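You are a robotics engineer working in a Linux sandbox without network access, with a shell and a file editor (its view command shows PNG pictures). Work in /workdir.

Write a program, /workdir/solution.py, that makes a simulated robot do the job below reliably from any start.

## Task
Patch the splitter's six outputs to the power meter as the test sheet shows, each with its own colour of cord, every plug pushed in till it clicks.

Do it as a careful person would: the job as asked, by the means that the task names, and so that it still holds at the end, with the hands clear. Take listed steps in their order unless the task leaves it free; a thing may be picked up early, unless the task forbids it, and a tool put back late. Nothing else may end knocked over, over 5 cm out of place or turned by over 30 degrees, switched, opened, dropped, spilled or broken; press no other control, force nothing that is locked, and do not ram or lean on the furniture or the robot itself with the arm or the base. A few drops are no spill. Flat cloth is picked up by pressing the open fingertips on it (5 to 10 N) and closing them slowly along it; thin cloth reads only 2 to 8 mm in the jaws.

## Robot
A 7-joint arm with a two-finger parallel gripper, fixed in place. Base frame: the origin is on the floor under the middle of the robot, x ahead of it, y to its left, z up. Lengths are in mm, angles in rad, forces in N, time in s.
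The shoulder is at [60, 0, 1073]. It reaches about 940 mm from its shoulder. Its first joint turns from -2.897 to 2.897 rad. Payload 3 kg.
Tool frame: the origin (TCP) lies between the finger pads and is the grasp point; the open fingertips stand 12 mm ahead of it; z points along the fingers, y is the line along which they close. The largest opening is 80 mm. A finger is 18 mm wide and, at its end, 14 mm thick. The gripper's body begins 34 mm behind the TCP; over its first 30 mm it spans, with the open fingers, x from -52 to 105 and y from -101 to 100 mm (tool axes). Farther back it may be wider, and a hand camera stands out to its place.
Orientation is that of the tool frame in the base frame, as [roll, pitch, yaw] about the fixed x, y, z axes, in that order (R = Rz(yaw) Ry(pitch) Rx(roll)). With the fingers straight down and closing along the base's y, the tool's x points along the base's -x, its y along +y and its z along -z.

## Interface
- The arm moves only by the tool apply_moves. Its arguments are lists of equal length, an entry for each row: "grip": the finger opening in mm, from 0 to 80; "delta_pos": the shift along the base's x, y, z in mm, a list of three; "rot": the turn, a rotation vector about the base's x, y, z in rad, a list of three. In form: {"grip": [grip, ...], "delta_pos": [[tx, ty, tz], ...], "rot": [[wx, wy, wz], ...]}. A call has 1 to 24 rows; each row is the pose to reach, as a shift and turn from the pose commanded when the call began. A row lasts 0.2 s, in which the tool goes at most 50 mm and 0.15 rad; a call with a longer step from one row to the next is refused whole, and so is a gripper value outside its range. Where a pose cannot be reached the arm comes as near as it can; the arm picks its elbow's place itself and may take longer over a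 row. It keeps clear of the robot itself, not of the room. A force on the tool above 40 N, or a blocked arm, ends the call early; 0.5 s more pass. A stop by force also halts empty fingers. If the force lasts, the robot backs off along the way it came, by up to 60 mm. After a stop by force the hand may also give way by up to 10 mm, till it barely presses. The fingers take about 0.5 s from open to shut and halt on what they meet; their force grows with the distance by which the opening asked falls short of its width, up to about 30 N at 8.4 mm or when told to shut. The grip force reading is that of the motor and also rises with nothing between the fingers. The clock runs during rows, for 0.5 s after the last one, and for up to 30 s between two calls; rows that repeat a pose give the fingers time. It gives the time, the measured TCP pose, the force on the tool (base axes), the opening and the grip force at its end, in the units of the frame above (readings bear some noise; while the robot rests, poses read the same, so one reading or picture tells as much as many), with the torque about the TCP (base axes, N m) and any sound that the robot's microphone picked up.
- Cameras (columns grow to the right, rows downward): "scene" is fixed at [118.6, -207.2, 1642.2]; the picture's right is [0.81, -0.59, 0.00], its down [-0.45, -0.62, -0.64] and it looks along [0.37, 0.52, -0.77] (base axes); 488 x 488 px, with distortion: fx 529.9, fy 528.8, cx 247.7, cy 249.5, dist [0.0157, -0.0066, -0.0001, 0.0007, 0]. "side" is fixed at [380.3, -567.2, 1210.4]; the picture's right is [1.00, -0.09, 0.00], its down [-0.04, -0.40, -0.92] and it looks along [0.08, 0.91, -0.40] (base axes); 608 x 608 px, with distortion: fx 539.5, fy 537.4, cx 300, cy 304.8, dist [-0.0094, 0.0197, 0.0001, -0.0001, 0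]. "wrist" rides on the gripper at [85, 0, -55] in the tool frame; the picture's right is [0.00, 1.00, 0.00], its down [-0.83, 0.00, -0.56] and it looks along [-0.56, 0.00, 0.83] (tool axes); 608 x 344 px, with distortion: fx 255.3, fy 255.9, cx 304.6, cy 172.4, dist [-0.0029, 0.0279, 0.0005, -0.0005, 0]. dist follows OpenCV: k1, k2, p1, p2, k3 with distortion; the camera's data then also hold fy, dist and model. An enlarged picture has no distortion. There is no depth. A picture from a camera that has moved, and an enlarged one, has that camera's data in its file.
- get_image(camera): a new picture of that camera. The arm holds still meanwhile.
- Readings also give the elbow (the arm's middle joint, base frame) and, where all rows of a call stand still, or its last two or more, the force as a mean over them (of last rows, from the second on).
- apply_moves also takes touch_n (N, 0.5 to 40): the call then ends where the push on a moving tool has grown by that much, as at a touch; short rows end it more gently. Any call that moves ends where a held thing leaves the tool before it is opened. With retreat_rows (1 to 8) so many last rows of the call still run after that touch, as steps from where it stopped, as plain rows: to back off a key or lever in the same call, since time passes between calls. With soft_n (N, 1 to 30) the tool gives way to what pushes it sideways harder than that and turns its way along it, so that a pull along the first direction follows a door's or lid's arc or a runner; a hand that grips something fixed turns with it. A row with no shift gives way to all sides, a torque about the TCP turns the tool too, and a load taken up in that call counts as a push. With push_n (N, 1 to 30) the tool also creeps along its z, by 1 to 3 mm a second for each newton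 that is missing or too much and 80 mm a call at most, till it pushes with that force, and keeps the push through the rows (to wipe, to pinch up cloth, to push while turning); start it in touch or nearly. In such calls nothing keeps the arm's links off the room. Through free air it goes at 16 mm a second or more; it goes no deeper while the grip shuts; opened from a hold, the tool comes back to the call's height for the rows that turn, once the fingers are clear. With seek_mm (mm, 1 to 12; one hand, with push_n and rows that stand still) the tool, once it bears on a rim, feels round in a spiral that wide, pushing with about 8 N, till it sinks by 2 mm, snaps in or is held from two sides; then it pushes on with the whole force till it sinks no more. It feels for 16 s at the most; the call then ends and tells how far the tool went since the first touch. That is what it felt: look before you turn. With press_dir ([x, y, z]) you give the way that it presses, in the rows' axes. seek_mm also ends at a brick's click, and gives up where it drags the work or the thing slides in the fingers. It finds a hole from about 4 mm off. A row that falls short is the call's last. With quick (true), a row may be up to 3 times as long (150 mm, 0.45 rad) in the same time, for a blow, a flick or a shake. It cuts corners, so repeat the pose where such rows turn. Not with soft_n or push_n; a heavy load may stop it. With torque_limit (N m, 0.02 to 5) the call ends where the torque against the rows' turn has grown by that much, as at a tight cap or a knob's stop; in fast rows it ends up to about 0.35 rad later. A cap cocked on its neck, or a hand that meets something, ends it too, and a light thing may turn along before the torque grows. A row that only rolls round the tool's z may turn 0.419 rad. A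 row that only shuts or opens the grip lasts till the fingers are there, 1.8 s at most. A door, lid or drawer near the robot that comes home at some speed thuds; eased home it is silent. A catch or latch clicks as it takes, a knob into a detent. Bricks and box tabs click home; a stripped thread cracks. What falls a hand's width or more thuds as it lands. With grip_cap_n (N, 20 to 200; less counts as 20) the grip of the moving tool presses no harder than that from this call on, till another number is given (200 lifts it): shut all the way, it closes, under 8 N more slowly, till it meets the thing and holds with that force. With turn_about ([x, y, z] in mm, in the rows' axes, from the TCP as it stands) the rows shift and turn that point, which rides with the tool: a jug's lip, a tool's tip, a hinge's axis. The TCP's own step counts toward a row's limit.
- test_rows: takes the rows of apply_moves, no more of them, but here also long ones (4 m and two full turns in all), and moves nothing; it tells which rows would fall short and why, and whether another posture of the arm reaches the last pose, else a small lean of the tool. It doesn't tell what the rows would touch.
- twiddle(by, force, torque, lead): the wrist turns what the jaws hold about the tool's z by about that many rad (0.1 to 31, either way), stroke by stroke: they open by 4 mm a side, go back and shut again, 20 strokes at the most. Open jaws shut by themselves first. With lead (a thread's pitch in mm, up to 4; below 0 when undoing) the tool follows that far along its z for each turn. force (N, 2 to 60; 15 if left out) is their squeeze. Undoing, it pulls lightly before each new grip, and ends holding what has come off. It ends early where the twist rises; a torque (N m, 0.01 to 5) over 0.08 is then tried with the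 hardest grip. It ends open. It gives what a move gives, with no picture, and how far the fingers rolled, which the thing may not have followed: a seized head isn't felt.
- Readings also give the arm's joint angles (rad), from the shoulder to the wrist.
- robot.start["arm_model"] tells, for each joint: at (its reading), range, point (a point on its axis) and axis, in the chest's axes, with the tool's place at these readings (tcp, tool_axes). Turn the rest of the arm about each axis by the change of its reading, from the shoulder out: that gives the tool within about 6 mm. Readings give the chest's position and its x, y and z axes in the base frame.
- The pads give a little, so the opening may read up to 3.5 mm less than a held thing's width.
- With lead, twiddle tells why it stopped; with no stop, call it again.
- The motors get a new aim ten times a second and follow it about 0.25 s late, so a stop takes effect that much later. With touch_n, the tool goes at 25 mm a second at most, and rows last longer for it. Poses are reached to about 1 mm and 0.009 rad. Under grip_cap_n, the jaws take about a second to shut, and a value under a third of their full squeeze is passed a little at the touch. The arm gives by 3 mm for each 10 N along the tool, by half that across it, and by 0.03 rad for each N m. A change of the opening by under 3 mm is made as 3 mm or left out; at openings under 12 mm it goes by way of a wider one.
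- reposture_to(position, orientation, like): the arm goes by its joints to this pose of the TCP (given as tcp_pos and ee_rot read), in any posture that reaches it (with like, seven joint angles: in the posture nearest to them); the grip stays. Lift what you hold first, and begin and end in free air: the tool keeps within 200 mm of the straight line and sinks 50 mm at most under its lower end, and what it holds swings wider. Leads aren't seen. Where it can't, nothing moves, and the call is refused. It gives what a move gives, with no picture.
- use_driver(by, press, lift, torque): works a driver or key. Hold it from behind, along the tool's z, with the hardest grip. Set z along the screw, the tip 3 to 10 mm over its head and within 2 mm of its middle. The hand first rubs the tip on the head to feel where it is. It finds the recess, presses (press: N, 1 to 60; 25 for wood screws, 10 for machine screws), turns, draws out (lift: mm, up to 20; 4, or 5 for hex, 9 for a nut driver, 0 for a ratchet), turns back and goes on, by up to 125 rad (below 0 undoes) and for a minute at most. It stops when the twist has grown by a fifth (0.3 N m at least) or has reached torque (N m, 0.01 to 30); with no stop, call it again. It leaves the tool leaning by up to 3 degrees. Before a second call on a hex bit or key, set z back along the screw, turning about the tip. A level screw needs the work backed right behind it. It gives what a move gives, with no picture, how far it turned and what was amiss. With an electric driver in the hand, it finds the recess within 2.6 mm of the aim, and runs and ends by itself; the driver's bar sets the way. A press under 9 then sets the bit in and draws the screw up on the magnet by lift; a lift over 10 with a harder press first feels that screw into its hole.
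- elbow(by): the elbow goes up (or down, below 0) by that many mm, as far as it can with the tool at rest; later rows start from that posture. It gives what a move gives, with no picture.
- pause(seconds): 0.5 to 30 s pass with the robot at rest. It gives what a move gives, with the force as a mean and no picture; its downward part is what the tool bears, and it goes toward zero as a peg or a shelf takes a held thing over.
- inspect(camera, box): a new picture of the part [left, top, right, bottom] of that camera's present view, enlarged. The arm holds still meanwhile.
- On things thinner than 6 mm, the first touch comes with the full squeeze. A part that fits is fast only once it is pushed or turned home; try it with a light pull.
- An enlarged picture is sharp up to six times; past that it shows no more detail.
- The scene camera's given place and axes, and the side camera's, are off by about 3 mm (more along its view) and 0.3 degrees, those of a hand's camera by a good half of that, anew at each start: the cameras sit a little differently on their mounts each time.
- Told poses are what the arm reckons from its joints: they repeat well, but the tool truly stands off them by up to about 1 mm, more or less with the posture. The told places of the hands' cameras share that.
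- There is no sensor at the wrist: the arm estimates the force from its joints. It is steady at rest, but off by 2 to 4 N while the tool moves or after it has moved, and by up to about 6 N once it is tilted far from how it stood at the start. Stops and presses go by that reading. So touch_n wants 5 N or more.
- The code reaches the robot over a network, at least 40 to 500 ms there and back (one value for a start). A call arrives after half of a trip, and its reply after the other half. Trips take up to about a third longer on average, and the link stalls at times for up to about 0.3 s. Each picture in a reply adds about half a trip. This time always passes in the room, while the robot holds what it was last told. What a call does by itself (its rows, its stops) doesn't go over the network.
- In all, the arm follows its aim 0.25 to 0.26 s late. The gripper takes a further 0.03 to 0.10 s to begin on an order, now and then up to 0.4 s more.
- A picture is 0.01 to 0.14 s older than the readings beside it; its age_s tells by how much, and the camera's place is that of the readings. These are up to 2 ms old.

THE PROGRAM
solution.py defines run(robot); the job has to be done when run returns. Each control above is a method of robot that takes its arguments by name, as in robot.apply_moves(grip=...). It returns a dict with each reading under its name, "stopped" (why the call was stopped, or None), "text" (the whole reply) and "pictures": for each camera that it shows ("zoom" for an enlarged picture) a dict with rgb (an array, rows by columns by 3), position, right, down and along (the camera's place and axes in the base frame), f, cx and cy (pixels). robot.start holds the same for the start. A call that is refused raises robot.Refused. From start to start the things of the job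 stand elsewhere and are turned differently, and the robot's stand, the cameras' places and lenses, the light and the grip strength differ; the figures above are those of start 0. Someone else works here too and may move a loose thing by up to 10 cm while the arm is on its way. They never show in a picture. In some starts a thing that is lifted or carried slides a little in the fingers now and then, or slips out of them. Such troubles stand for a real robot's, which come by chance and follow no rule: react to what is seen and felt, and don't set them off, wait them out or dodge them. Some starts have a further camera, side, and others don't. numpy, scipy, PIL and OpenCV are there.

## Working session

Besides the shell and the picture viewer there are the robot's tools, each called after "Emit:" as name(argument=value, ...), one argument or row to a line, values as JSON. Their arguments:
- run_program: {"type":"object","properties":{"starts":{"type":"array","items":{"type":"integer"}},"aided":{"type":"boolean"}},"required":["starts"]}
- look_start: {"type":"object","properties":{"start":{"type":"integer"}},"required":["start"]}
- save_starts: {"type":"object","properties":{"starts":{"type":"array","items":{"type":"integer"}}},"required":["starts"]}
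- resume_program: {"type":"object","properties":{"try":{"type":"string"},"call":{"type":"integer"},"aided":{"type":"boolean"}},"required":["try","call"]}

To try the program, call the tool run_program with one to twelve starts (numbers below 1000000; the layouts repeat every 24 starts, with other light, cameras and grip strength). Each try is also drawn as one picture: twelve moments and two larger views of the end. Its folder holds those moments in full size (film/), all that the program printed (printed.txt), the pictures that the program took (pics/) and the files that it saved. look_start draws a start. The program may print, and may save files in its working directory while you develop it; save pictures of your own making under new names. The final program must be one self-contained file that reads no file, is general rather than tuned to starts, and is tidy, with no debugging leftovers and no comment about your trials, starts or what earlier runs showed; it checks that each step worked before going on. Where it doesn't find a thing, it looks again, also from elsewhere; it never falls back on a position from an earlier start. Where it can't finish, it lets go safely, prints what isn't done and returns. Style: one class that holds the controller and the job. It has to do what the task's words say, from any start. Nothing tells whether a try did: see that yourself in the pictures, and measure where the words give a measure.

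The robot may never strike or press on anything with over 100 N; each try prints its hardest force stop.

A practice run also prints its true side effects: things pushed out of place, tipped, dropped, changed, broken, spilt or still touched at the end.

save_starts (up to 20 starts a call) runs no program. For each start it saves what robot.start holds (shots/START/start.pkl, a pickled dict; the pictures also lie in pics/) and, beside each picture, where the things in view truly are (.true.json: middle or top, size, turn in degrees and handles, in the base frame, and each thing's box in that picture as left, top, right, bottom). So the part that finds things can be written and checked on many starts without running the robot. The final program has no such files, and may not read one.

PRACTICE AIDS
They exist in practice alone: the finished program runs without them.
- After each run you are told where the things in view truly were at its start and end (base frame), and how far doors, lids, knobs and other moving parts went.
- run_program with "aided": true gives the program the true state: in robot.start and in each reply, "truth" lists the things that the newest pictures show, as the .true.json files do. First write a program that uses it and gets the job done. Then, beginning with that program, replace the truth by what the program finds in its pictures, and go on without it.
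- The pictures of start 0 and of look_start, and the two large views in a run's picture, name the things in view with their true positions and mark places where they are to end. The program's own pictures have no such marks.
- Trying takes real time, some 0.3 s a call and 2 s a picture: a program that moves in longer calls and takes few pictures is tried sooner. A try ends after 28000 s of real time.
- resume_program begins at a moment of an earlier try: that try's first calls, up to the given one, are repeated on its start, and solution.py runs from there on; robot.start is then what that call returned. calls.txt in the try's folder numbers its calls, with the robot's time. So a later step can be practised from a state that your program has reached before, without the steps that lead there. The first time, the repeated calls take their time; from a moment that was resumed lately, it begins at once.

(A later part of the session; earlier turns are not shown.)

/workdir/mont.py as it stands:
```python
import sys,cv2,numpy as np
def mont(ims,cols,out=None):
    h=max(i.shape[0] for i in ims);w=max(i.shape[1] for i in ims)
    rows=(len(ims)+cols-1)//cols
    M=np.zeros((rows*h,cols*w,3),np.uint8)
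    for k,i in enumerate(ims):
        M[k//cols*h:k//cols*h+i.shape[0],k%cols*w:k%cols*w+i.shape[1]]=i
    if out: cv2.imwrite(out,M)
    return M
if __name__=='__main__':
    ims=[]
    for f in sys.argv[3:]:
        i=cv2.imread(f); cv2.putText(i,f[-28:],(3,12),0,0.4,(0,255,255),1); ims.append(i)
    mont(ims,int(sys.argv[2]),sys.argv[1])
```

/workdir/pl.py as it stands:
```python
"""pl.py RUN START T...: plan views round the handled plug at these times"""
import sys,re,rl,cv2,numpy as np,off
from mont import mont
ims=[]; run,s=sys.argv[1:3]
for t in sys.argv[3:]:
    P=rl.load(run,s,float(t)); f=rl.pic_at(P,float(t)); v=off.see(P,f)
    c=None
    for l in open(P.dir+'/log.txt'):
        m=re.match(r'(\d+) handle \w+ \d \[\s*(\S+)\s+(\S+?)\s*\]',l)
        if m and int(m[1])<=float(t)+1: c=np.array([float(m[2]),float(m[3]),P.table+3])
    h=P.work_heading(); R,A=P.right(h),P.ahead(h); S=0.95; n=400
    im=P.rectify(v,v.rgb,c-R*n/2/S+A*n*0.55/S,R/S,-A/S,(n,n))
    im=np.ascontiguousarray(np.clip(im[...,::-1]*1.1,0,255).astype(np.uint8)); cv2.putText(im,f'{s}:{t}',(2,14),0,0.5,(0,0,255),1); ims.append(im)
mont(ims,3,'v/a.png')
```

Emit:
run_program(
  starts=[230,193,194,196,198,201,203,210,211,212,213,214],
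)

```text
start 230: the program ran to its end; ended at 772 s after 470 calls; force stops 1, the hardest at 40 N; side effects: none; picture: runs/074_start230/film.png
truly, at the start (base frame, mm): blue patch cord middle [430.0, -461.0, 742.0]; blue plug middle [727.0, -483.0, 744.0], turned -94.0 degrees; blue plug middle [133.0, -439.0, 744.0], turned 86.0 degrees; orange patch cord middle [377.0, -343.0, 742.0]; orange plug middle [675.0, -342.0, 744.0], turned -90.0 degrees; orange plug middle [79.0, -344.0, 744.0], turned 90.0 degrees; green patch cord middle [323.0, -612.0, 742.0]; green plug middle [618.0, -568.0, 744.0], turned -82.0 degrees; brown patch cord middle [291.0, -385.0, 742.0]; brown plug middle [586.0, -426.0, 744.0], turned -97.0 degrees; brown plug middle [-4.0, -359.0, 744.0], turned 84.0 degrees; red patch cord middle [249.0, -505.0, 742.0]; red plug middle [548.0, -499.0, 744.0], turned -89.0 degrees; red plug middle [-49.0, -512.0, 744.0], turned 91.0 degrees; yellow patch cord middle [280.0, -401.0, 742.0]; yellow plug middle [577.0, -375.0, 744.0], turned -85.0 degrees
truly, at the end (base frame, mm): blue patch cord middle [427.0, -486.0, 754.0]; blue plug middle [624.0, -611.0, 782.0], turned 177.0 degrees; blue plug middle [246.0, -598.0, 782.0], turned -177.0 degrees; orange patch cord middle [444.0, -461.0, 755.0]; orange plug middle [587.0, -608.0, 782.0], turned 177.0 degrees; orange plug middle [321.0, -593.0, 782.0], turned -177.0 degrees; green patch cord middle [347.0, -491.0, 752.0]; green plug middle [549.0, -605.0, 782.0], turned 176.0 degrees; green plug middle [170.0, -603.0, 782.0], turned -177.0 degrees; brown patch cord middle [363.0, -465.0, 755.0]; brown plug middle [511.0, -605.0, 782.0], turned 177.0 degrees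; brown plug middle [283.0, -595.0, 782.0], turned -177.0 degrees; red patch cord middle [288.0, -478.0, 754.0]; red plug middle [473.0, -602.0, 782.0], turned 177.0 degrees; red plug middle [132.0, -604.0, 782.0], turned -177.0 degrees; yellow patch cord middle [307.0, -455.0, 756.0]
all twelve plugs are seated
time 772

start 193: the program ran to its end; ended at 795 s after 464 calls; force stops 2, the hardest at 40 N; side effects: none; picture: runs/074_start193/film.png
truly, at the start (base frame, mm): blue patch cord middle [486.0, 446.0, 742.0]; blue plug middle [472.0, 744.0, 744.0], turned 3.0 degrees; blue plug middle [504.0, 149.0, 744.0], turned -177.0 degrees; orange patch cord middle [358.0, 189.0, 742.0]; orange plug middle [350.0, 488.0, 744.0], turned 1.0 degrees; orange plug middle [362.0, -109.0, 744.0], turned -179.0 degrees; green patch cord middle [452.0, 317.0, 742.0]; green plug middle [488.0, 612.0, 745.0], turned -12.0 degrees; green plug middle [405.0, 24.0, 744.0], turned 172.0 degrees; brown patch cord middle [443.0, 275.0, 742.0]; brown plug middle [393.0, 565.0, 744.0], turned 10.0 degrees; brown plug middle [496.0, -17.0, 744.0], turned -169.0 degrees; red patch cord middle [494.0, 382.0, 742.0]; red plug middle [539.0, 675.0, 744.0], turned -8.0 degrees; red plug middle [454.0, 89.0, 745.0], turned 172.0 degrees; yellow patch cord middle [310.0, 280.0, 742.0]
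truly, at the end (base frame, mm): blue patch cord middle [422.0, 397.0, 754.0]; blue plug middle [535.0, 560.0, 782.0], turned -90.0 degrees; blue plug middle [533.0, 191.0, 782.0], turned -88.0 degrees; orange patch cord middle [407.0, 356.0, 756.0]; orange plug middle [534.0, 522.0, 782.0], turned -90.0 degrees; orange plug middle [529.0, 267.0, 782.0], turned -87.0 degrees; green patch cord middle [415.0, 319.0, 755.0]; green plug middle [534.0, 484.0, 782.0], turned -90.0 degrees; green plug middle [535.0, 115.0, 782.0], turned -89.0 degrees; brown patch cord middle [412.0, 292.0, 756.0]; brown plug middle [534.0, 446.0, 782.0], turned -90.0 degrees; brown plug middle [531.0, 229.0, 782.0], turned -87.0 degrees; red patch cord middle [431.0, 281.0, 754.0]; red plug middle [534.0, 408.0, 782.0], turned -90.0 degrees; red plug middle [538.0, 77.0, 782.0], turned -88.0 degrees; yellow patch cord middle [387.0, 268.0, 756.0]
all twelve plugs are seated
time 795

start 194: the program ran to its end; ended at 1154 s after 628 calls; force stops 0; side effects: none; picture: runs/074_start194/film.png
truly, at the start (base frame, mm): blue patch cord middle [622.0, 192.0, 742.0]; blue plug middle [666.0, 487.0, 744.0], turned -8.0 degrees; blue plug middle [579.0, -104.0, 744.0], turned 172.0 degrees; orange patch cord middle [442.0, 110.0, 742.0]; orange plug middle [443.0, 408.0, 744.0], turned 0.0 degrees; orange plug middle [442.0, -188.0, 744.0], turned 180.0 degrees; green patch cord middle [630.0, 170.0, 742.0]; green plug middle [619.0, 465.0, 744.0], turned 1.0 degrees; green plug middle [635.0, -126.0, 744.0], turned -178.0 degrees; brown patch cord middle [538.0, 182.0, 742.0]; brown plug middle [560.0, 480.0, 744.0], turned -4.0 degrees; brown plug middle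 [517.0, -115.0, 744.0], turned 176.0 degrees; red patch cord middle [696.0, 57.0, 742.0]; red plug middle [660.0, 353.0, 744.0], turned 6.0 degrees; red plug middle [735.0, -239.0, 744.0], turned -173.0 degrees; yellow patch cord middle [470.0, 73.0, 742.0]
truly, at the end (base frame, mm): blue patch cord middle [583.0, 129.0, 757.0]; blue plug middle [673.0, 350.0, 782.0], turned -86.0 degrees; blue plug middle [695.0, -56.0, 782.0], turned -84.0 degrees; orange patch cord middle [542.0, 148.0, 756.0]; orange plug middle [675.0, 312.0, 782.0], turned -87.0 degrees; orange plug middle [687.0, 20.0, 782.0], turned -84.0 degrees; green patch cord middle [577.0, 60.0, 753.0]; green plug middle [677.0, 274.0, 782.0], turned -87.0 degrees; green plug middle [704.0, -131.0, 782.0], turned -84.0 degrees; brown patch cord middle [550.0, 130.0, 755.0]; brown plug middle [680.0, 236.0, 782.0], turned -86.0 degrees; brown plug middle [692.0, -18.0, 782.0], turned -84.0 degrees; red patch cord middle [571.0, 10.0, 753.0]; red plug middle [682.0, 198.0, 782.0], turned -87.0 degrees; red plug middle [709.0, -169.0, 782.0], turned -84.0 degrees; yellow patch cord middle [564.0, 41.0, 759.0]
all twelve plugs are seated
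time 1154

start 196: the program ran to its end; ended at 2221 s after 1026 calls; force stops 2, the hardest at 40 N; side effects: none; picture: runs/074_start196/film.png
truly, at the start (base frame, mm): blue patch cord middle [430.0, 370.0, 742.0]; blue plug middle [417.0, 668.0, 744.0], turned 2.0 degrees; blue plug middle [442.0, 72.0, 744.0], turned -178.0 degrees; orange patch cord middle [328.0, 275.0, 742.0]; orange plug middle [313.0, 573.0, 744.0], turned 3.0 degrees; orange plug middle [344.0, -23.0, 744.0], turned -177.0 degrees; green patch cord middle [559.0, 355.0, 742.0]; green plug middle [602.0, 650.0, 744.0], turned -8.0 degrees; green plug middle [514.0, 60.0, 744.0], turned 173.0 degrees; brown patch cord middle [401.0, 265.0, 742.0]; brown plug middle [360.0, 560.0, 744.0], turned 8.0 degrees; brown plug middle [441.0, -31.0, 744.0], turned -172.0 degrees; red patch cord middle [518.0, 209.0, 742.0]; red plug middle [480.0, 505.0, 744.0], turned 8.0 degrees; red plug middle [563.0, -86.0, 744.0], turned -172.0 degrees; yellow patch cord middle [352.0, 395.0, 742.0]
truly, at the end (base frame, mm): blue patch cord middle [477.0, 347.0, 767.0]; blue plug middle [581.0, 545.0, 782.0], turned -91.0 degrees; blue plug middle [559.0, 188.0, 782.0], turned -92.0 degrees; orange patch cord middle [432.0, 404.0, 752.0]; orange plug middle [580.0, 507.0, 782.0], turned -93.0 degrees; orange plug middle [562.0, 264.0, 781.0], turned -93.0 degrees; green patch cord middle [452.0, 279.0, 758.0]; green plug middle [578.0, 469.0, 782.0], turned -92.0 degrees; green plug middle [405.0, 70.0, 748.0], turned 12.0 degrees; brown patch cord middle [446.0, 266.0, 758.0]; brown plug middle [576.0, 431.0, 782.0], turned -92.0 degrees; brown plug middle [560.0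, 226.0, 782.0], turned -92.0 degrees; red patch cord middle [442.0, 211.0, 753.0]; red plug middle [574.0, 393.0, 782.0], turned -93.0 degrees; red plug middle [554.0, 74.0, 781.0], turned -92.0 degrees; yellow patch cord middle [422.0, 230.0, 753.0]
not done: the green plug at channel E
time 2221

start 198: the program ran to its end; ended at 810 s after 443 calls; force stops 1, the hardest at 40 N; side effects: none; picture: runs/074_start198/film.png
truly, at the start (base frame, mm): blue patch cord middle [579.0, -79.0, 742.0]; blue plug middle [788.0, 129.0, 745.0], turned -45.0 degrees; blue plug middle [368.0, -286.0, 744.0], turned 127.0 degrees; orange patch cord middle [417.0, -76.0, 742.0]; orange plug middle [639.0, 124.0, 744.0], turned -48.0 degrees; orange plug middle [196.0, -276.0, 744.0], turned 132.0 degrees; green patch cord middle [693.0, -93.0, 742.0]; green plug middle [907.0, 114.0, 744.0], turned -46.0 degrees; green plug middle [478.0, -300.0, 744.0], turned 134.0 degrees; brown patch cord middle [465.0, -122.0, 743.0]; brown plug middle [673.0, 90.0, 744.0], turned -42.0 degrees; brown plug middle [285.0, -356.0, 744.0], turned 139.0 degrees; red patch cord middle [520.0, -136.0, 742.0]; red plug middle [761.0, 38.0, 744.0], turned -55.0 degrees; red plug middle [277.0, -307.0, 744.0], turned 128.0 degrees; yellow patch cord middle [634.0, 6.0, 742.0]
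truly, at the end (base frame, mm): blue patch cord middle [579.0, -53.0, 754.0]; blue plug middle [795.0, -27.0, 782.0], turned -133.0 degrees; blue plug middle [545.0, -270.0, 782.0], turned -144.0 degrees; orange patch cord middle [569.0, -55.0, 757.0]; orange plug middle [769.0, -55.0, 782.0], turned -132.0 degrees; orange plug middle [606.0, -225.0, 782.0], turned -144.0 degrees; green patch cord middle [554.0, -89.0, 753.0]; green plug middle [743.0, -82.0, 782.0], turned -134.0 degrees; green plug middle [484.0, -316.0, 782.0], turned -144.0 degrees; brown patch cord middle [521.0, -128.0, 756.0]; brown plug middle [717.0, -111.0, 782.0], turned -133.0 degrees; brown plug middle [576.0, -249.0, 783.0], turned -143.0 degrees; red patch cord middle [505.0, -123.0, 753.0]; red plug middle [692.0, -139.0, 782.0], turned -134.0 degrees; red plug middle [454.0, -339.0, 782.0], turned -144.0 degrees; yellow patch cord middle [566.0, -99.0, 757.0]
all twelve plugs are seated
time 810

start 201: the program ran to its end; ended at 1594 s after 793 calls; force stops 0; side effects: none; picture: runs/074_start201/film.png
truly, at the start (base frame, mm): blue patch cord middle [385.0, 373.0, 743.0]; blue plug middle [230.0, 625.0, 744.0], turned 34.0 degrees; blue plug middle [540.0, 118.0, 744.0], turned -148.0 degrees; orange patch cord middle [423.0, 386.0, 742.0]; orange plug middle [194.0, 578.0, 744.0], turned 49.0 degrees; orange plug middle [654.0, 199.0, 744.0], turned -130.0 degrees; green patch cord middle [401.0, 566.0, 742.0]; green plug middle [197.0, 783.0, 744.0], turned 43.0 degrees; green plug middle [606.0, 349.0, 744.0], turned -137.0 degrees; brown patch cord middle [333.0, 494.0, 742.0]; brown plug middle [120.0, 701.0, 745.0], turned 45.0 degrees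; brown plug middle [549.0, 289.0, 745.0], turned -134.0 degrees; red patch cord middle [484.0, 455.0, 742.0]; red plug middle [278.0, 671.0, 744.0], turned 44.0 degrees; red plug middle [690.0, 240.0, 744.0], turned -136.0 degrees; yellow patch cord middle [262.0, 527.0, 742.0]
truly, at the end (base frame, mm): blue patch cord middle [316.0, 490.0, 753.0]; blue plug middle [270.0, 727.0, 782.0], turned -46.0 degrees; blue plug middle [507.0, 433.0, 782.0], turned -48.0 degrees; orange patch cord middle [315.0, 484.0, 755.0]; orange plug middle [296.0, 700.0, 782.0], turned -46.0 degrees; orange plug middle [455.0, 488.0, 782.0], turned -47.0 degrees; green patch cord middle [340.0, 456.0, 755.0]; green plug middle [322.0, 672.0, 782.0], turned -46.0 degrees; green plug middle [558.0, 377.0, 782.0], turned -48.0 degrees; brown patch cord middle [306.0, 456.0, 755.0]; brown plug middle [349.0, 645.0, 782.0], turned -46.0 degrees; brown plug middle [482.0, 461.0, 782.0], turned -47.0 degrees; red patch cord middle [374.0, 397.0, 753.0]; red plug middle [375.0, 617.0, 782.0], turned -46.0 degrees; red plug middle [521.0, 261.0, 747.0], turned 6.0 degrees; yellow patch cord middle [400.0, 385.0, 755.0]
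not done: the red plug at channel F
time 1594

start 203: the program ran to its end; ended at 776 s after 373 calls; force stops 0; side effects: none; picture: runs/074_start203/film.png
truly, at the start (base frame, mm): blue patch cord middle [684.0, -138.0, 742.0]; blue plug middle [894.0, 73.0, 744.0], turned -45.0 degrees; blue plug middle [477.0, -353.0, 744.0], turned 137.0 degrees; orange patch cord middle [527.0, -76.0, 742.0]; orange plug middle [746.0, 120.0, 744.0], turned -44.0 degrees; orange plug middle [322.0, -288.0, 744.0], turned 133.0 degrees; green patch cord middle [696.0, -246.0, 742.0]; green plug middle [917.0, -45.0, 744.0], turned -48.0 degrees; green plug middle [476.0, -446.0, 744.0], turned 132.0 degrees; brown patch cord middle [542.0, -256.0, 742.0]; brown plug middle [726.0, -21.0, 744.0], turned -38.0 degrees; brown plug middle [361.0, -492.0, 744.0], turned 142.0 degrees; red patch cord middle [549.0, -322.0, 742.0]; red plug middle [790.0, -147.0, 744.0], turned -55.0 degrees; red plug middle [304.0, -492.0, 744.0], turned 126.0 degrees; yellow patch cord middle [516.0, -126.0, 742.0]
truly, at the end (base frame, mm): blue patch cord middle [686.0, -125.0, 754.0]; blue plug middle [883.0, -113.0, 782.0], turned -133.0 degrees; blue plug middle [634.0, -352.0, 782.0], turned -143.0 degrees; orange patch cord middle [657.0, -141.0, 756.0]; orange plug middle [856.0, -141.0, 782.0], turned -133.0 degrees; orange plug middle [694.0, -306.0, 782.0], turned -142.0 degrees; green patch cord middle [637.0, -184.0, 754.0]; green plug middle [831.0, -169.0, 782.0], turned -133.0 degrees; green plug middle [574.0, -399.0, 782.0], turned -142.0 degrees; brown patch cord middle [609.0, -199.0, 755.0]; brown plug middle [804.0, -196.0, 782.0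], turned -133.0 degrees; brown plug middle [664.0, -329.0, 782.0], turned -143.0 degrees; red patch cord middle [554.0, -258.0, 755.0]; red plug middle [779.0, -225.0, 782.0], turned -132.0 degrees; red plug middle [543.0, -421.0, 782.0], turned -143.0 degrees; yellow patch cord middle [586.0, -198.0, 755.0]
all twelve plugs are seated
time 775

start 210: the program ran to its end; ended at 2269 s after 1109 calls; force stops 2, the hardest at 40 N; side effects: none; picture: runs/074_start210/film.png
truly, at the start (base frame, mm): blue patch cord middle [515.0, 183.0, 743.0]; blue plug middle [456.0, 425.0, 748.0], turned 69.0 degrees; blue plug middle [491.0, -109.0, 744.0], turned 171.0 degrees; orange patch cord middle [306.0, 309.0, 742.0]; orange plug middle [307.0, 606.0, 744.0], turned 0.0 degrees; orange plug middle [306.0, 12.0, 744.0], turned 180.0 degrees; green patch cord middle [536.0, 312.0, 742.0]; green plug middle [574.0, 603.0, 744.0], turned -9.0 degrees; green plug middle [474.0, 25.0, 744.0], turned 171.0 degrees; brown patch cord middle [481.0, 337.0, 742.0]; brown plug middle [525.0, 629.0, 744.0], turned -9.0 degrees; brown plug middle [485.0, 42.0, 744.0], turned -179.0 degrees; red patch cord middle [431.0, 167.0, 742.0]; red plug middle [458.0, 464.0, 744.0], turned -5.0 degrees; red plug middle [406.0, -130.0, 744.0], turned 175.0 degrees; yellow patch cord middle [324.0, 231.0, 742.0]
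truly, at the end (base frame, mm): blue patch cord middle [450.0, 247.0, 758.0]; blue plug middle [545.0, 500.0, 781.0], turned 93.0 degrees; blue plug middle [420.0, 18.0, 745.0], turned 61.0 degrees; orange patch cord middle [384.0, 327.0, 764.0]; orange plug middle [546.0, 463.0, 782.0], turned -90.0 degrees; orange plug middle [475.0, 146.0, 782.0], turned -72.0 degrees; green patch cord middle [429.0, 211.0, 752.0]; green plug middle [545.0, 425.0, 781.0], turned -90.0 degrees; green plug middle [517.0, 1.0, 782.0], turned -75.0 degrees; brown patch cord middle [385.0, 271.0, 752.0]; brown plug middle [546.0, 387.0, 782.0], turned -90.0 degrees; brown plug middle [486.0, 110.0, 782.0], turned -74.0 degrees; red patch cord middle [422.0, 145.0, 754.0]; red plug middle [546.0, 349.0, 781.0], turned -89.0 degrees; red plug middle [528.0, -36.0, 782.0], turned -74.0 degrees; yellow patch cord middle [366.0, 130.0, 751.0]
stopped: cap
not done: the blue plug at channel C, the orange plug at channel A, the green plug at channel E, the red plug at channel F, the yellow plug at channel D, the br
time 2269

start 211: the program ran to its end; ended at 977 s after 555 calls; force stops 1, the hardest at 40 N; side effects: none; picture: runs/074_start211/film.png
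truly, at the start (base frame, mm): blue patch cord middle [435.0, 374.0, 742.0]; blue plug middle [421.0, 669.0, 744.0], turned 3.0 degrees; blue plug middle [449.0, 79.0, 744.0], turned -177.0 degrees; orange patch cord middle [332.0, 343.0, 742.0]; orange plug middle [351.0, 641.0, 744.0], turned -4.0 degrees; orange plug middle [313.0, 46.0, 744.0], turned 176.0 degrees; green patch cord middle [482.0, 370.0, 742.0]; green plug middle [455.0, 664.0, 744.0], turned 2.0 degrees; green plug middle [519.0, 76.0, 744.0], turned -174.0 degrees; brown patch cord middle [458.0, 213.0, 742.0]; brown plug middle [441.0, 510.0, 744.0], turned 1.0 degrees; brown plug middle [471.0, -84.0, 744.0], turned -177.0 degrees; red patch cord middle [466.0, 284.0, 743.0]; red plug middle [487.0, 577.0, 744.0], turned -4.0 degrees; red plug middle [455.0, -12.0, 744.0], turned -180.0 degrees; yellow patch cord middle [445.0, 366.0, 743.0]
truly, at the end (base frame, mm): blue patch cord middle [439.0, 375.0, 755.0]; blue plug middle [551.0, 557.0, 782.0], turned -85.0 degrees; blue plug middle [572.0, 190.0, 782.0], turned -88.0 degrees; orange patch cord middle [416.0, 381.0, 756.0]; orange plug middle [554.0, 519.0, 782.0], turned -85.0 degrees; orange plug middle [568.0, 265.0, 782.0], turned -87.0 degrees; green patch cord middle [454.0, 283.0, 753.0]; green plug middle [557.0, 481.0, 782.0], turned -86.0 degrees; green plug middle [576.0, 113.0, 782.0], turned -87.0 degrees; brown patch cord middle [441.0, 287.0, 753.0]; brown plug middle [559.0, 444.0, 782.0], turned -86.0 degrees; brown plug middle [570.0, 227.0, 782.0], turned -87.0 degrees; red patch cord middle [438.0, 254.0, 754.0]; red plug middle [563.0, 406.0, 782.0], turned -86.0 degrees; red plug middle [578.0, 76.0,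 782.0], turned -87.0 degrees; yellow patch cord middle [435.0, 292.0, 757.0]
all twelve plugs are seated
time 977

start 212: the program ran to its end; ended at 1043 s after 580 calls; force stops 0; side effects: none; picture: runs/074_start212/film.png
truly, at the start (base frame, mm): blue patch cord middle [422.0, 450.0, 742.0]; blue plug middle [221.0, 671.0, 744.0], turned 43.0 degrees; blue plug middle [622.0, 229.0, 744.0], turned -138.0 degrees; orange patch cord middle [350.0, 404.0, 742.0]; orange plug middle [166.0, 636.0, 744.0], turned 39.0 degrees; orange plug middle [534.0, 176.0, 744.0], turned -135.0 degrees; green patch cord middle [497.0, 552.0, 742.0]; green plug middle [329.0, 798.0, 744.0], turned 34.0 degrees; green plug middle [667.0, 307.0, 747.0], turned -145.0 degrees; brown patch cord middle [439.0, 300.0, 742.0]; brown plug middle [195.0, 471.0, 744.0], turned 55.0 degrees; brown plug middle [684.0, 129.0, 744.0], turned -125.0 degrees; red patch cord middle [565.0, 386.0, 742.0]; red plug middle [329.0, 568.0, 744.0], turned 51.0 degrees; red plug middle [803.0, 207.0, 744.0], turned -127.0 degrees; yellow patch cord middle [338.0, 503.0, 742.0]
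truly, at the end (base frame, mm): blue patch cord middle [407.0, 478.0, 755.0]; blue plug middle [377.0, 710.0, 782.0], turned -53.0 degrees; blue plug middle [619.0, 393.0, 782.0], turned -48.0 degrees; orange patch cord middle [383.0, 501.0, 753.0]; orange plug middle [399.0, 680.0, 782.0], turned -54.0 degrees; orange plug middle [569.0, 450.0, 782.0], turned -48.0 degrees; green patch cord middle [450.0, 439.0, 754.0]; green plug middle [422.0, 649.0, 782.0], turned -54.0 degrees; green plug middle [670.0, 336.0, 782.0], turned -48.0 degrees; brown patch cord middle [414.0, 420.0, 755.0]; brown plug middle [444.0, 618.0, 782.0], turned -53.0 degrees; brown plug middle [594.0, 421.0, 782.0], turned -48.0 degrees; red patch cord middle [482.0, 368.0, 753.0]; red plug middle [466.0, 587.0, 782.0], turned -54.0 degrees; red plug middle [696.0, 308.0, 782.0], turned -48.0 degrees; yellow patch cord middle [442.0, 447.0, 757.0]
all twelve plugs are seated
time 1042

start 213: the program ran to its end; ended at 957 s after 528 calls; force stops 0; side effects: none; picture: runs/074_start213/film.png
truly, at the start (base frame, mm): blue patch cord middle [525.0, 427.0, 742.0]; blue plug middle [497.0, 723.0, 744.0], turned 5.0 degrees; blue plug middle [554.0, 131.0, 744.0], turned -175.0 degrees; orange patch cord middle [409.0, 186.0, 742.0]; orange plug middle [393.0, 480.0, 744.0], turned 3.0 degrees; orange plug middle [425.0, -107.0, 744.0], turned -176.0 degrees; green patch cord middle [543.0, 411.0, 742.0]; green plug middle [547.0, 696.0, 744.0], turned -3.0 degrees; green plug middle [524.0, 131.0, 744.0], turned -170.0 degrees; brown patch cord middle [403.0, 254.0, 742.0]; brown plug middle [413.0, 549.0, 744.0], turned 0.0 degrees; brown plug middle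 [411.0, -38.0, 744.0], turned -171.0 degrees; red patch cord middle [495.0, 291.0, 742.0]; red plug middle [518.0, 585.0, 745.0], turned -9.0 degrees; red plug middle [489.0, -6.0, 744.0], turned 178.0 degrees; yellow patch cord middle [354.0, 365.0, 742.0]
truly, at the end (base frame, mm): blue patch cord middle [463.0, 362.0, 753.0]; blue plug middle [554.0, 569.0, 782.0], turned -78.0 degrees; blue plug middle [607.0, 207.0, 782.0], turned -90.0 degrees; orange patch cord middle [471.0, 337.0, 757.0]; orange plug middle [563.0, 532.0, 782.0], turned -77.0 degrees; orange plug middle [607.0, 283.0, 782.0], turned -90.0 degrees; green patch cord middle [461.0, 300.0, 753.0]; green plug middle [570.0, 495.0, 782.0], turned -78.0 degrees; green plug middle [606.0, 131.0, 782.0], turned -90.0 degrees; brown patch cord middle [458.0, 297.0, 757.0]; brown plug middle [579.0, 458.0, 782.0], turned -78.0 degrees; brown plug middle [606.0, 245.0, 782.0], turned -90.0 degrees; red patch cord middle [463.0, 268.0, 754.0]; red plug middle [588.0, 421.0, 782.0], turned -78.0 degrees; red plug middle [606.0, 93.0, 782.0], turned -91.0 degrees; yellow patch cord middle [454.0, 290.0, 756.0]
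all twelve plugs are seated
time 956

start 214: the program ran to its end; ended at 1142 s after 609 calls; force stops 0; side effects: none; picture: runs/074_start214/film.png
truly, at the start (base frame, mm): blue patch cord middle [669.0, -48.0, 742.0]; blue plug middle [872.0, 169.0, 744.0], turned -43.0 degrees; blue plug middle [462.0, -262.0, 744.0], turned 136.0 degrees; orange patch cord middle [375.0, -96.0, 742.0]; orange plug middle [591.0, 110.0, 744.0], turned -46.0 degrees; orange plug middle [160.0, -302.0, 744.0], turned 134.0 degrees; green patch cord middle [619.0, -206.0, 742.0]; green plug middle [796.0, 34.0, 744.0], turned -36.0 degrees; green plug middle [442.0, -446.0, 744.0], turned 144.0 degrees; brown patch cord middle [637.0, -107.0, 742.0]; brown plug middle [800.0, 137.0, 744.0], turned -36.0 degrees; brown plug middle [453.0, -337.0, 744.0], turned 144.0 degrees; red patch cord middle [559.0, -116.0, 743.0]; red plug middle [768.0, 84.0, 746.0], turned -54.0 degrees; red plug middle [363.0, -336.0, 744.0], turned 135.0 degrees; yellow patch cord middle [639.0, -6.0, 742.0]
truly, at the end (base frame, mm): blue patch cord middle [567.0, -72.0, 756.0]; blue plug middle [788.0, -4.0, 782.0], turned -129.0 degrees; blue plug middle [552.0, -290.0, 782.0], turned -129.0 degrees; orange patch cord middle [558.0, -81.0, 756.0]; orange plug middle [763.0, -33.0, 782.0], turned -130.0 degrees; orange plug middle [601.0, -231.0, 783.0], turned -129.0 degrees; green patch cord middle [521.0, -132.0, 755.0]; green plug middle [738.0, -62.0, 782.0], turned -130.0 degrees; green plug middle [505.0, -349.0, 782.0], turned -129.0 degrees; brown patch cord middle [521.0, -102.0, 755.0]; brown plug middle [714.0, -91.0, 782.0], turned -130.0 degrees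; brown plug middle [577.0, -261.0, 782.0], turned -129.0 degrees; red patch cord middle [485.0, -160.0, 755.0]; red plug middle [690.0, -120.0, 782.0], turned -130.0 degrees; red plug middle [481.0, -379.0, 782.0], turned -129.0 degrees; yellow patch cord middle [516.0, -122.0, 755.0]
all twelve plugs are seated
time 1142
```

```bash
cd /workdir && W=260 ./L 074 201 | awk '{ if ($0 ~ /\|OK\|$/ && $0 !~ /insert|@/) print substr($0,1,40) " OK"; else print }' | head -70
```

```text
60 red0 (277,669,133) .99 t0|rake d 155 c57 stroke 199|h0.9|
88 gre1 (606,348,-46) .97 t0|drag h8.9|
108 gre1 (596,340,-47) .99 t1|rake d 55 c20 stroke 108|h0.7|
132 gre1 (532,299,-16) .98 t2 D|phigh 8.6 20 |S1|
193 gre0 (205,772,130) .96 t0|rake d 20 c29 stroke 112|h0.2|
216 gre0 (128,707,126) .98 t1 D|sweep d 0 c25 stroke 52|h2.4|
243 red1 (651,262,-11) .99 t0|rake d 55 c15 stroke 66|h0.4|
266 red0 (256,570,65) .99 t1 D|phigh 3.8 OK
309 blu0 (226,578,83) .98 t0 D|phigh 3.8 OK
352 ora0 (175,538,103) .96 t0 D|phigh 3. OK
401 yel1 (439,296,-27) .96 t0 D|phigh 4  OK
446 gre1 (534,298,-18) .99 t3 D|phigh 8.7 20 |
466 gre1 (533,298,-18) .99 t4 D|R-3 c40 -18 -18 body|h8.7|
484 gre1 (533,299,-17) .98 t5 D|phigh 8.4 20 |
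504 gre1 (533,298,-18) .99 t6 D|phigh 8.7 20 |
524 gre1 (534,298,-18) .99 t7 D|phigh 8.7 20 |
544 bro0 (152,659,138) .93 t0|R60 c44 112 sk-20 132 cord|h0.1|w1.6|
576 bro0 (124,632,130) .98 t1 D|phigh 4  OK
621 gre0 (144,693,140) .98 t2 D|R40 c38 163 sk20 132 cord|h-0|w0.5|
654 ora1 (560,245,-32) .98 t0 D|phigh 3. OK
706 blu1 (459,215,-48) .99 t0 D|pdeep 0. OK
755 bro1 (516,280,-32) .98 t0 D|sweep d 0 c56 stroke 81|h0.2|
782 bro1 (516,279,-30) .98 t1 D|pdeep -0 OK
829 gre1 (473,336,-12) .99 t8|R40 c33 -18 -18 cord|h0.1|w0.2|
862 red1 (532,385,-81) .87 t1|
870 red1 (532,386,-82) .89 t8|
873 gre0 (103,624,126) .98 t3 D|pdeep -0 OK
923 yel0 (112,686,121) .97 t0 D|pdeep -0 OK
977 gre1 (455,300,-24) .99 t9 D|R40 c69 -51 sk-20 -33 cord|h0.5|w1.1|
1007 gre1 (434,269,-31) .99 t10 D|pdeep  OK
1062 red1 (537,385,-90) .81 t16 X|rake d 395 c181 stroke 180|h-0.4|
1095 red1 (539,385,-92) .87 t17|rake d 141.29583384631098 c179 stroke 97|h5.1|
1121 red1 (540,372,-18) .97 t18|R195 c85 46 46 cord|h0|w1.4|
1162 red1 (476,374,-154) .92 t19|R-3 c70 26 sk-180 312 body|h4.4|w10.4|@ 1191 pop None [-2, 0, 0]|
1194 red1 (532,355,-97) .94 t20 X|@ 1207 pop None [-2, 0, 1]|drag h3.9|rm 43.7 10.6 moved 0.7|rm 42.4 18.5 moved 33.5|check 0 [(3, 'blue', 0), (2.5, 'orange', 0), (3.3, 'green', 0), (2.6, 'brown', 0), (3.4, 'red', 0), (2.3, 'yel|S0|
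1236 yel1 (498,360,91) .95 t1|rake d 30 c25 stroke 75|h-0.1|
1259 yel1 (446,327,104) .94 t2 D|sweep d 0 c25 stroke 97|h2.5|
1286 yel1 (474,397,66) .96 t3|R75 c45 61 58 cord|h-0|w2|
1316 yel1 (479,311,80) .97 t4 D|pdeep -0 OK
1361 gre1 (473,345,19) .93 t11 D X|R-3 c79 19 13 body|h3.8|w7.7|
1391 gre1 (474,284,13) .98 t12 D|R-3 c112 13 lean 8 13 body|h3.6|w7.7|
1417 gre1 (456,252,8) .98 t13 D|R55 c106 -63 sk-20 -47 cord|h0.6|w1.1|
1449 gre1 (436,265,-10) .99 t14 D|pdeep 0.2 7.7 |insert 0 0.1 z -0.3|OK|
1516 red1 (446,324,-114) .97 t21 X|R155 c102 54 54 cord|h2.3|w0|
1539 red1 (438,328,-109) .98 t22 X|drag h12.4|
1558 red1 (434,321,-113) .96 t23 X|R-3 c118 67 sk-180 lean 8 133 body|h3.7|w10.6|rm 43.9 10.7 moved 0.4|rm 42.5 14.6 moved 33.6|not done: the red plug at channel F|time 1594
```

```bash
cd /workdir && python3 pl.py 074 201 243 446 862 1121 1162 1194 1516 1539 1558
```

```text
(no output)
```

View /workdir/v/a.png

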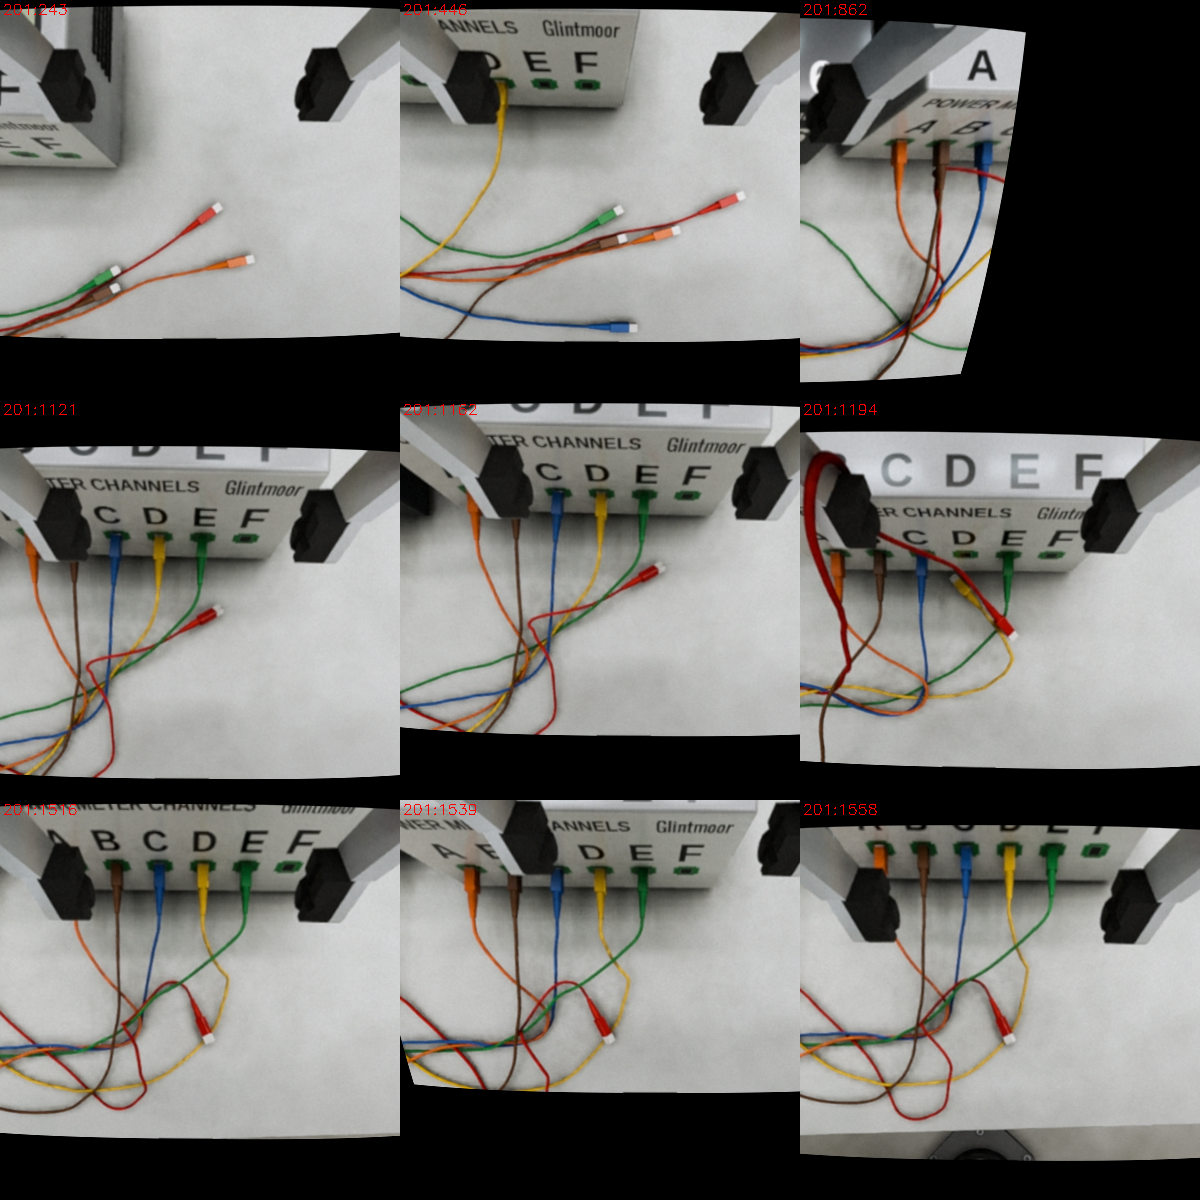

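```bash
cd /workdir && cat > C <<'EOF'
#!/bin/bash
W=${W:-230} ./L "$@" | awk '{ if ($0 ~ /\|OK\|$/ && $0 !~ /insert|@/) { split($0,a,"|"); print a[1] " OK" } else print }'
EOF
chmod +x C; ./C 074 210 0 1500 | head -60
```

```text
121 blu0 (456,424,158) .97 t0 X|sweep d 0 c56 stroke 73|h1.1|
145 blu0 (458,428,158) .99 t1|R-3 c70 338 sk-180 102 body|h4.1|w7.8|
185 red0 (513,448,68) .98 t0|rake d 40 c23 stroke 94|h3.3|
210 red0 (432,457,67) .98 t1 D OK
260 gre1 (472,26,-99) .99 t0|rake d 105 c35 stroke 151|h0.5|no brown [483 45 744] 0.9|S1|
352 gre0 (566,576,70) .98 t0|rake d 175 c63 stroke 220|h0.7|
382 blu1 (474,-22,-46) .98 t0|rake d 55 c15 stroke 77|h-0|
406 bro0 (449,548,32) .97 t0 D|sweep d 0 c25 stroke 69|h0.2|
429 blu0 (274,418,-64) .97 t2 X|R40 c140 -49 sk40 -63 cord|h2.4|w0|
458 blu0 (275,412,-67) .96 t3 X|R45 c164 -132 sk-20 -63 cord|h2.7|w0|
508 bro1 (401,52,-73) .91 t0 D X|sweep d 0 c25 stroke 82|h0.7|
535 blu1 (452,-12,-63) .98 t1|R40 c33 -67 -63 cord|h-0.8|w0.7|
566 gre1 (369,108,-86) .99 t1 D|phigh 3 7.6 |OK|S0|
621 bro1 (410,60,-86) .95 t1|rake d 50 c17 stroke 45|h0.1|
643 bro1 (391,62,-92) .93 t2|R-3 c70 88 sk-180 87 body|h3.9|w7.8|
679 blu1 (422,9,-75) .98 t2|R-3 c40 -75 -63 body|h3.5|w7|
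711 bro1 (440,179,-88) .96 t3 D OK
759 blu1 (418,38,-96) .98 t3 D|pdeep -0.7 7.1 |
785 gre0 (430,502,12) .98 t1 D OK
829 blu0 (281,486,-141) .87 t4 D X|R-3 c143 -141 -63 body|h5.8|w9.9|
887 blu0 (330,446,22) .89 t5 D|pdeep 0.7 10.5 |pdeep 6.5 18 0.24434609527920614|@ 916 passed its limit at 40 N (the [0, -2, 2]|pdeep 0 0 -0.24434609527920614|
922 blu0 (340,445,29) .9 t6 D|pdeep 0.3 7.8 |insert 0 -0.3 z -0.2|OK|
986 blu1 (416,39,-77) .98 t4|rake d 50 c47 stroke 45|h-0.1|
1019 blu1 (383,44,-73) .99 t5|R-3 c-130 -73 lean -40 -78 roll|h3.4|w7.1|tip None 30 -40 7.1|pdeep -0.4 6.9 0.24434609527920614|
1086 blu1 (372,137,-59) .99 t6 D|R-3 c-94 -59 lean -40 27 roll|h4|w7.1|tip None 30 40 7.1|pdeep -0.6 7.1 -0.24434609527920614|insert 0 0.1 z 0.3|insert 0 -0.7 z -0.2|seek -6.7|insert 0 -1 z 6.7|failed, arrived True None 7.1 [1 -2.
1246 bro0 (422,548,22) .97 t1 D|pdeep 0.1 7.8 |insert 0 -0.3 z -0.5|rm 0.4 14.2 moved 0.6|check 0 [(inf, 'brown', 0)]|the brown plug at output 4 was pressed home|
1318 ora1 (302,25,-88) .94 t0|R40 c38 -108 sk-20 -78 cord|R85 c58 -85 lean 8 -85 cord|R65 c89 130 sk-140 102 cord|h0.3|w0|
1381 ora1 (374,79,-109) .98 t1|R-3 c50 -109 lean 8 -63 body|h3.4|w7.8|
1412 ora1 (412,79,-61) .97 t2 D OK
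1464 yel0 (268,523,78) .98 t0 D|phigh 3.5 7.6 |OK
```

```bash
cd /workdir && ./C 074 196 | head -70
```

```text
49 ora0 (311,572,94) .95 t0 D|pdeep 1.4 8.1 |OK|L44/44|L40/40|L30/33|L22/27|L11/17|L2/8|L-6/0|rm -2 17.4 moved 35.7|wall -1 green -5 0.97|wall 1 green 46 0.13|
148 red0 (479,505,98) .99 t0|rake d 55 c15 stroke 52|h0.7|
170 red0 (456,504,78) .98 t1 D OK
218 gre1 (513,62,-95) .99 t0|rake d 75 c23 stroke 122|h0.3|
245 gre0 (597,622,76) .97 t0|rake d 190 c74 stroke 220|h-0.2|
277 blu1 (419,96,-77) .97 t0 D|sweep d 0 c25 stroke 89|h0.6|
303 gre1 (446,157,-129) .98 t1 X|R105 c59 -57 sk20 -57 cord|h0.1|w1.1|
336 gre1 (448,255,-71) .98 t2 D|pdeep -0 7.3 |
360 red1 (524,-16,-63) .98 t0|rake d 55 c15 stroke 90|h-0|
396 red1 (474,-30,-53) .98 t1 D OK
446 blu1 (409,94,-82) .99 t1 D OK
496 ora1 (350,123,-105) .96 t0|sweep d 0 c56 stroke 95|@ 512 passed its limit at 40 N (the [0, -0, -1]|h0.4|
532 yel1 (377,166,-24) .97 t0 D|R40 c33 -25 -17 cord|R-3 c40 -24 -17 body|R55 c43 -54 sk-20 -32 cord|@ 566 passed its limit at 40 N (the [1, 0, 1]|h0.3|w1.1|
582 yel1 (391,172,-88) .93 t1 D X|phigh 4.1 8.1 |insert 0 -0.2 z -0.3|OK|
651 ora1 (364,136,-95) .96 t1 D|pdeep -0 8.1 |insert 0 0.1 z -0.4|insert 0 -0.1 z 0.4|seek -1.5|OK|
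753 bro0 (354,557,69) .97 t0 D OK
806 gre0 (514,572,10) .98 t1 D|pdeep -0.3 8.1 |insert 0 -0.4 z -0.3|insert 0 -0.5 z -0.5|rm -1.9 13.3 moved 36.7|check 0 [(inf, 'green', 0)]|the green plug at output 3 was pressed home|
890 gre1 (450,253,-85) .93 t3|rake d 55 c47 stroke 45|h-0|
913 gre1 (427,247,-87) .86 t4 X|R-3 c70 93 sk-180 103 body|h3.6|w7.3|
947 gre1 (333,220,-91) .99 t5|R50 c71 -168 sk-20 -77 cord|h0.4|w1.4|
988 gre1 (348,301,85) .79 t6 D X|R-3 c-70 85 lean -40 88 roll|h3.9|w7.6|tip None 30 40 7.3|pdeep -0.2 7 -0.24434609527920614|
1058 gre1 (395,416,92) .98 t7 D|R-3 c-94 92 lean -40 88 roll|h3.5|w7.3|tip None 30 -40 7.3|pdeep 0.6 10.4 |pdeep -0.4 7 -0.24434609527920614|
1132 bro1 (426,-17,-81) .96 t0 D|pdeep -0.3 8.1 |insert 0 -0.2 z -0.1|insert 0 -0.3 z -0|seek -1.9|OK|
1226 yel0 (338,608,87) .98 t0 D OK
1281 blu0 (411,662,61) .99 t0 D|pdeep -0.5 7.8 |insert 0 -0.3 z -0.5|insert 0 -1.3 z 0.5|rm -2.4 10.2 moved 37.7|check 0 [(inf, 'blue', 0)]|the blue plug at output 1 was pressed home|
1382 gre1 (423,525,87) .93 t8 D|R-3 c-58 87 lean -40 87 roll|h4.1|w7.3|tip None 30 40 7|pdeep -0.8 10.4 -0.24434609527920614|pdeep -0.5 7 0.24434609527920614|
1454 gre1 (386,562,78) .97 t9 D|R-3 c88 78 lean 8 72 body|h3.6|w7.3|
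1485 gre1 (357,542,82) .98 t10 D|R-3 c-23 82 lean -40 72 roll|h4.1|w7.6|tip None 30 -40 7.6|pdeep -0.2 7.3 0.24434609527920614|insert 0 0.2 z -0.2|insert 0 -0.3 z -0.4|@ 1621 it sank and bears again, or is held from two sides; [-4
1652 gre1 (439,127,-39) .89 t12 D|phigh 4 7 |
1674 gre1 (439,128,-39) .9 t13 D|R-3 c117 -39 -33 body|h4.1|w7.3|
1714 gre1 (400,83,-58) .93 t14 D|R-3 c167 -58 -63 body|h4.1|w7|
1751 gre1 (323,278,-105) .93 t15|R-3 c209 75 sk-180 lean 8 117 body|h4.1|w7.3|
1784 gre1 (318,364,-137) .93 t16 D|R-3 c27 -137 lean -40 -63 roll|h4.1|w7.3|tip None 30 -40 7.3|pdeep 0.1 7.3 0.24434609527920614|
1854 gre1 (285,270,119) .96 t17 D|R-3 c24 119 lean -40 87 roll|h3.9|w7.3|tip None 30 -8 7|pdeep 0.1 7.3 0.24434609527920614|
1922 gre1 (334,361,96) .97 t18 D|R-3 c165 96 lean -40 87 roll|h3.9|w7.3|tip None 30 40 7.3|pdeep -0 7.3 -0.24434609527920614|
1982 gre1 (323,392,78) .96 t19 D|R-3 c141 78 lean -40 72 roll|h3.4|w7.6|tip None 30 -40 7.3|pdeep -0.1 7 0.24434609527920614|insert 0 -0.6 z 0.2|insert 0 0.3 z 0.1|seek -0.1|@ 2121 LEFT|insert 0 10.6 z 3.3|failed, arrived True Non
2132 gre1 (527,125,-31) .88 t21|R40 c209 -6 -93 cord|h2.8|w2.5|
2162 gre1 (477,84,-59) .9 t22 X|drag h9.6|
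2186 gre1 (419,87,-69) .92 t23 D|R-3 c205 -69 -93 body|h3.4|w8.1|rm -2.9 10 moved 38|rm -2.6 11.3 moved 0.4|not done: the green plug at channel E|time 2221
```

```bash
cd /workdir && python3 pl.py 074 196 303 336 890 947 988 1058 1382 1454 1652
```

```text
(no output)
```

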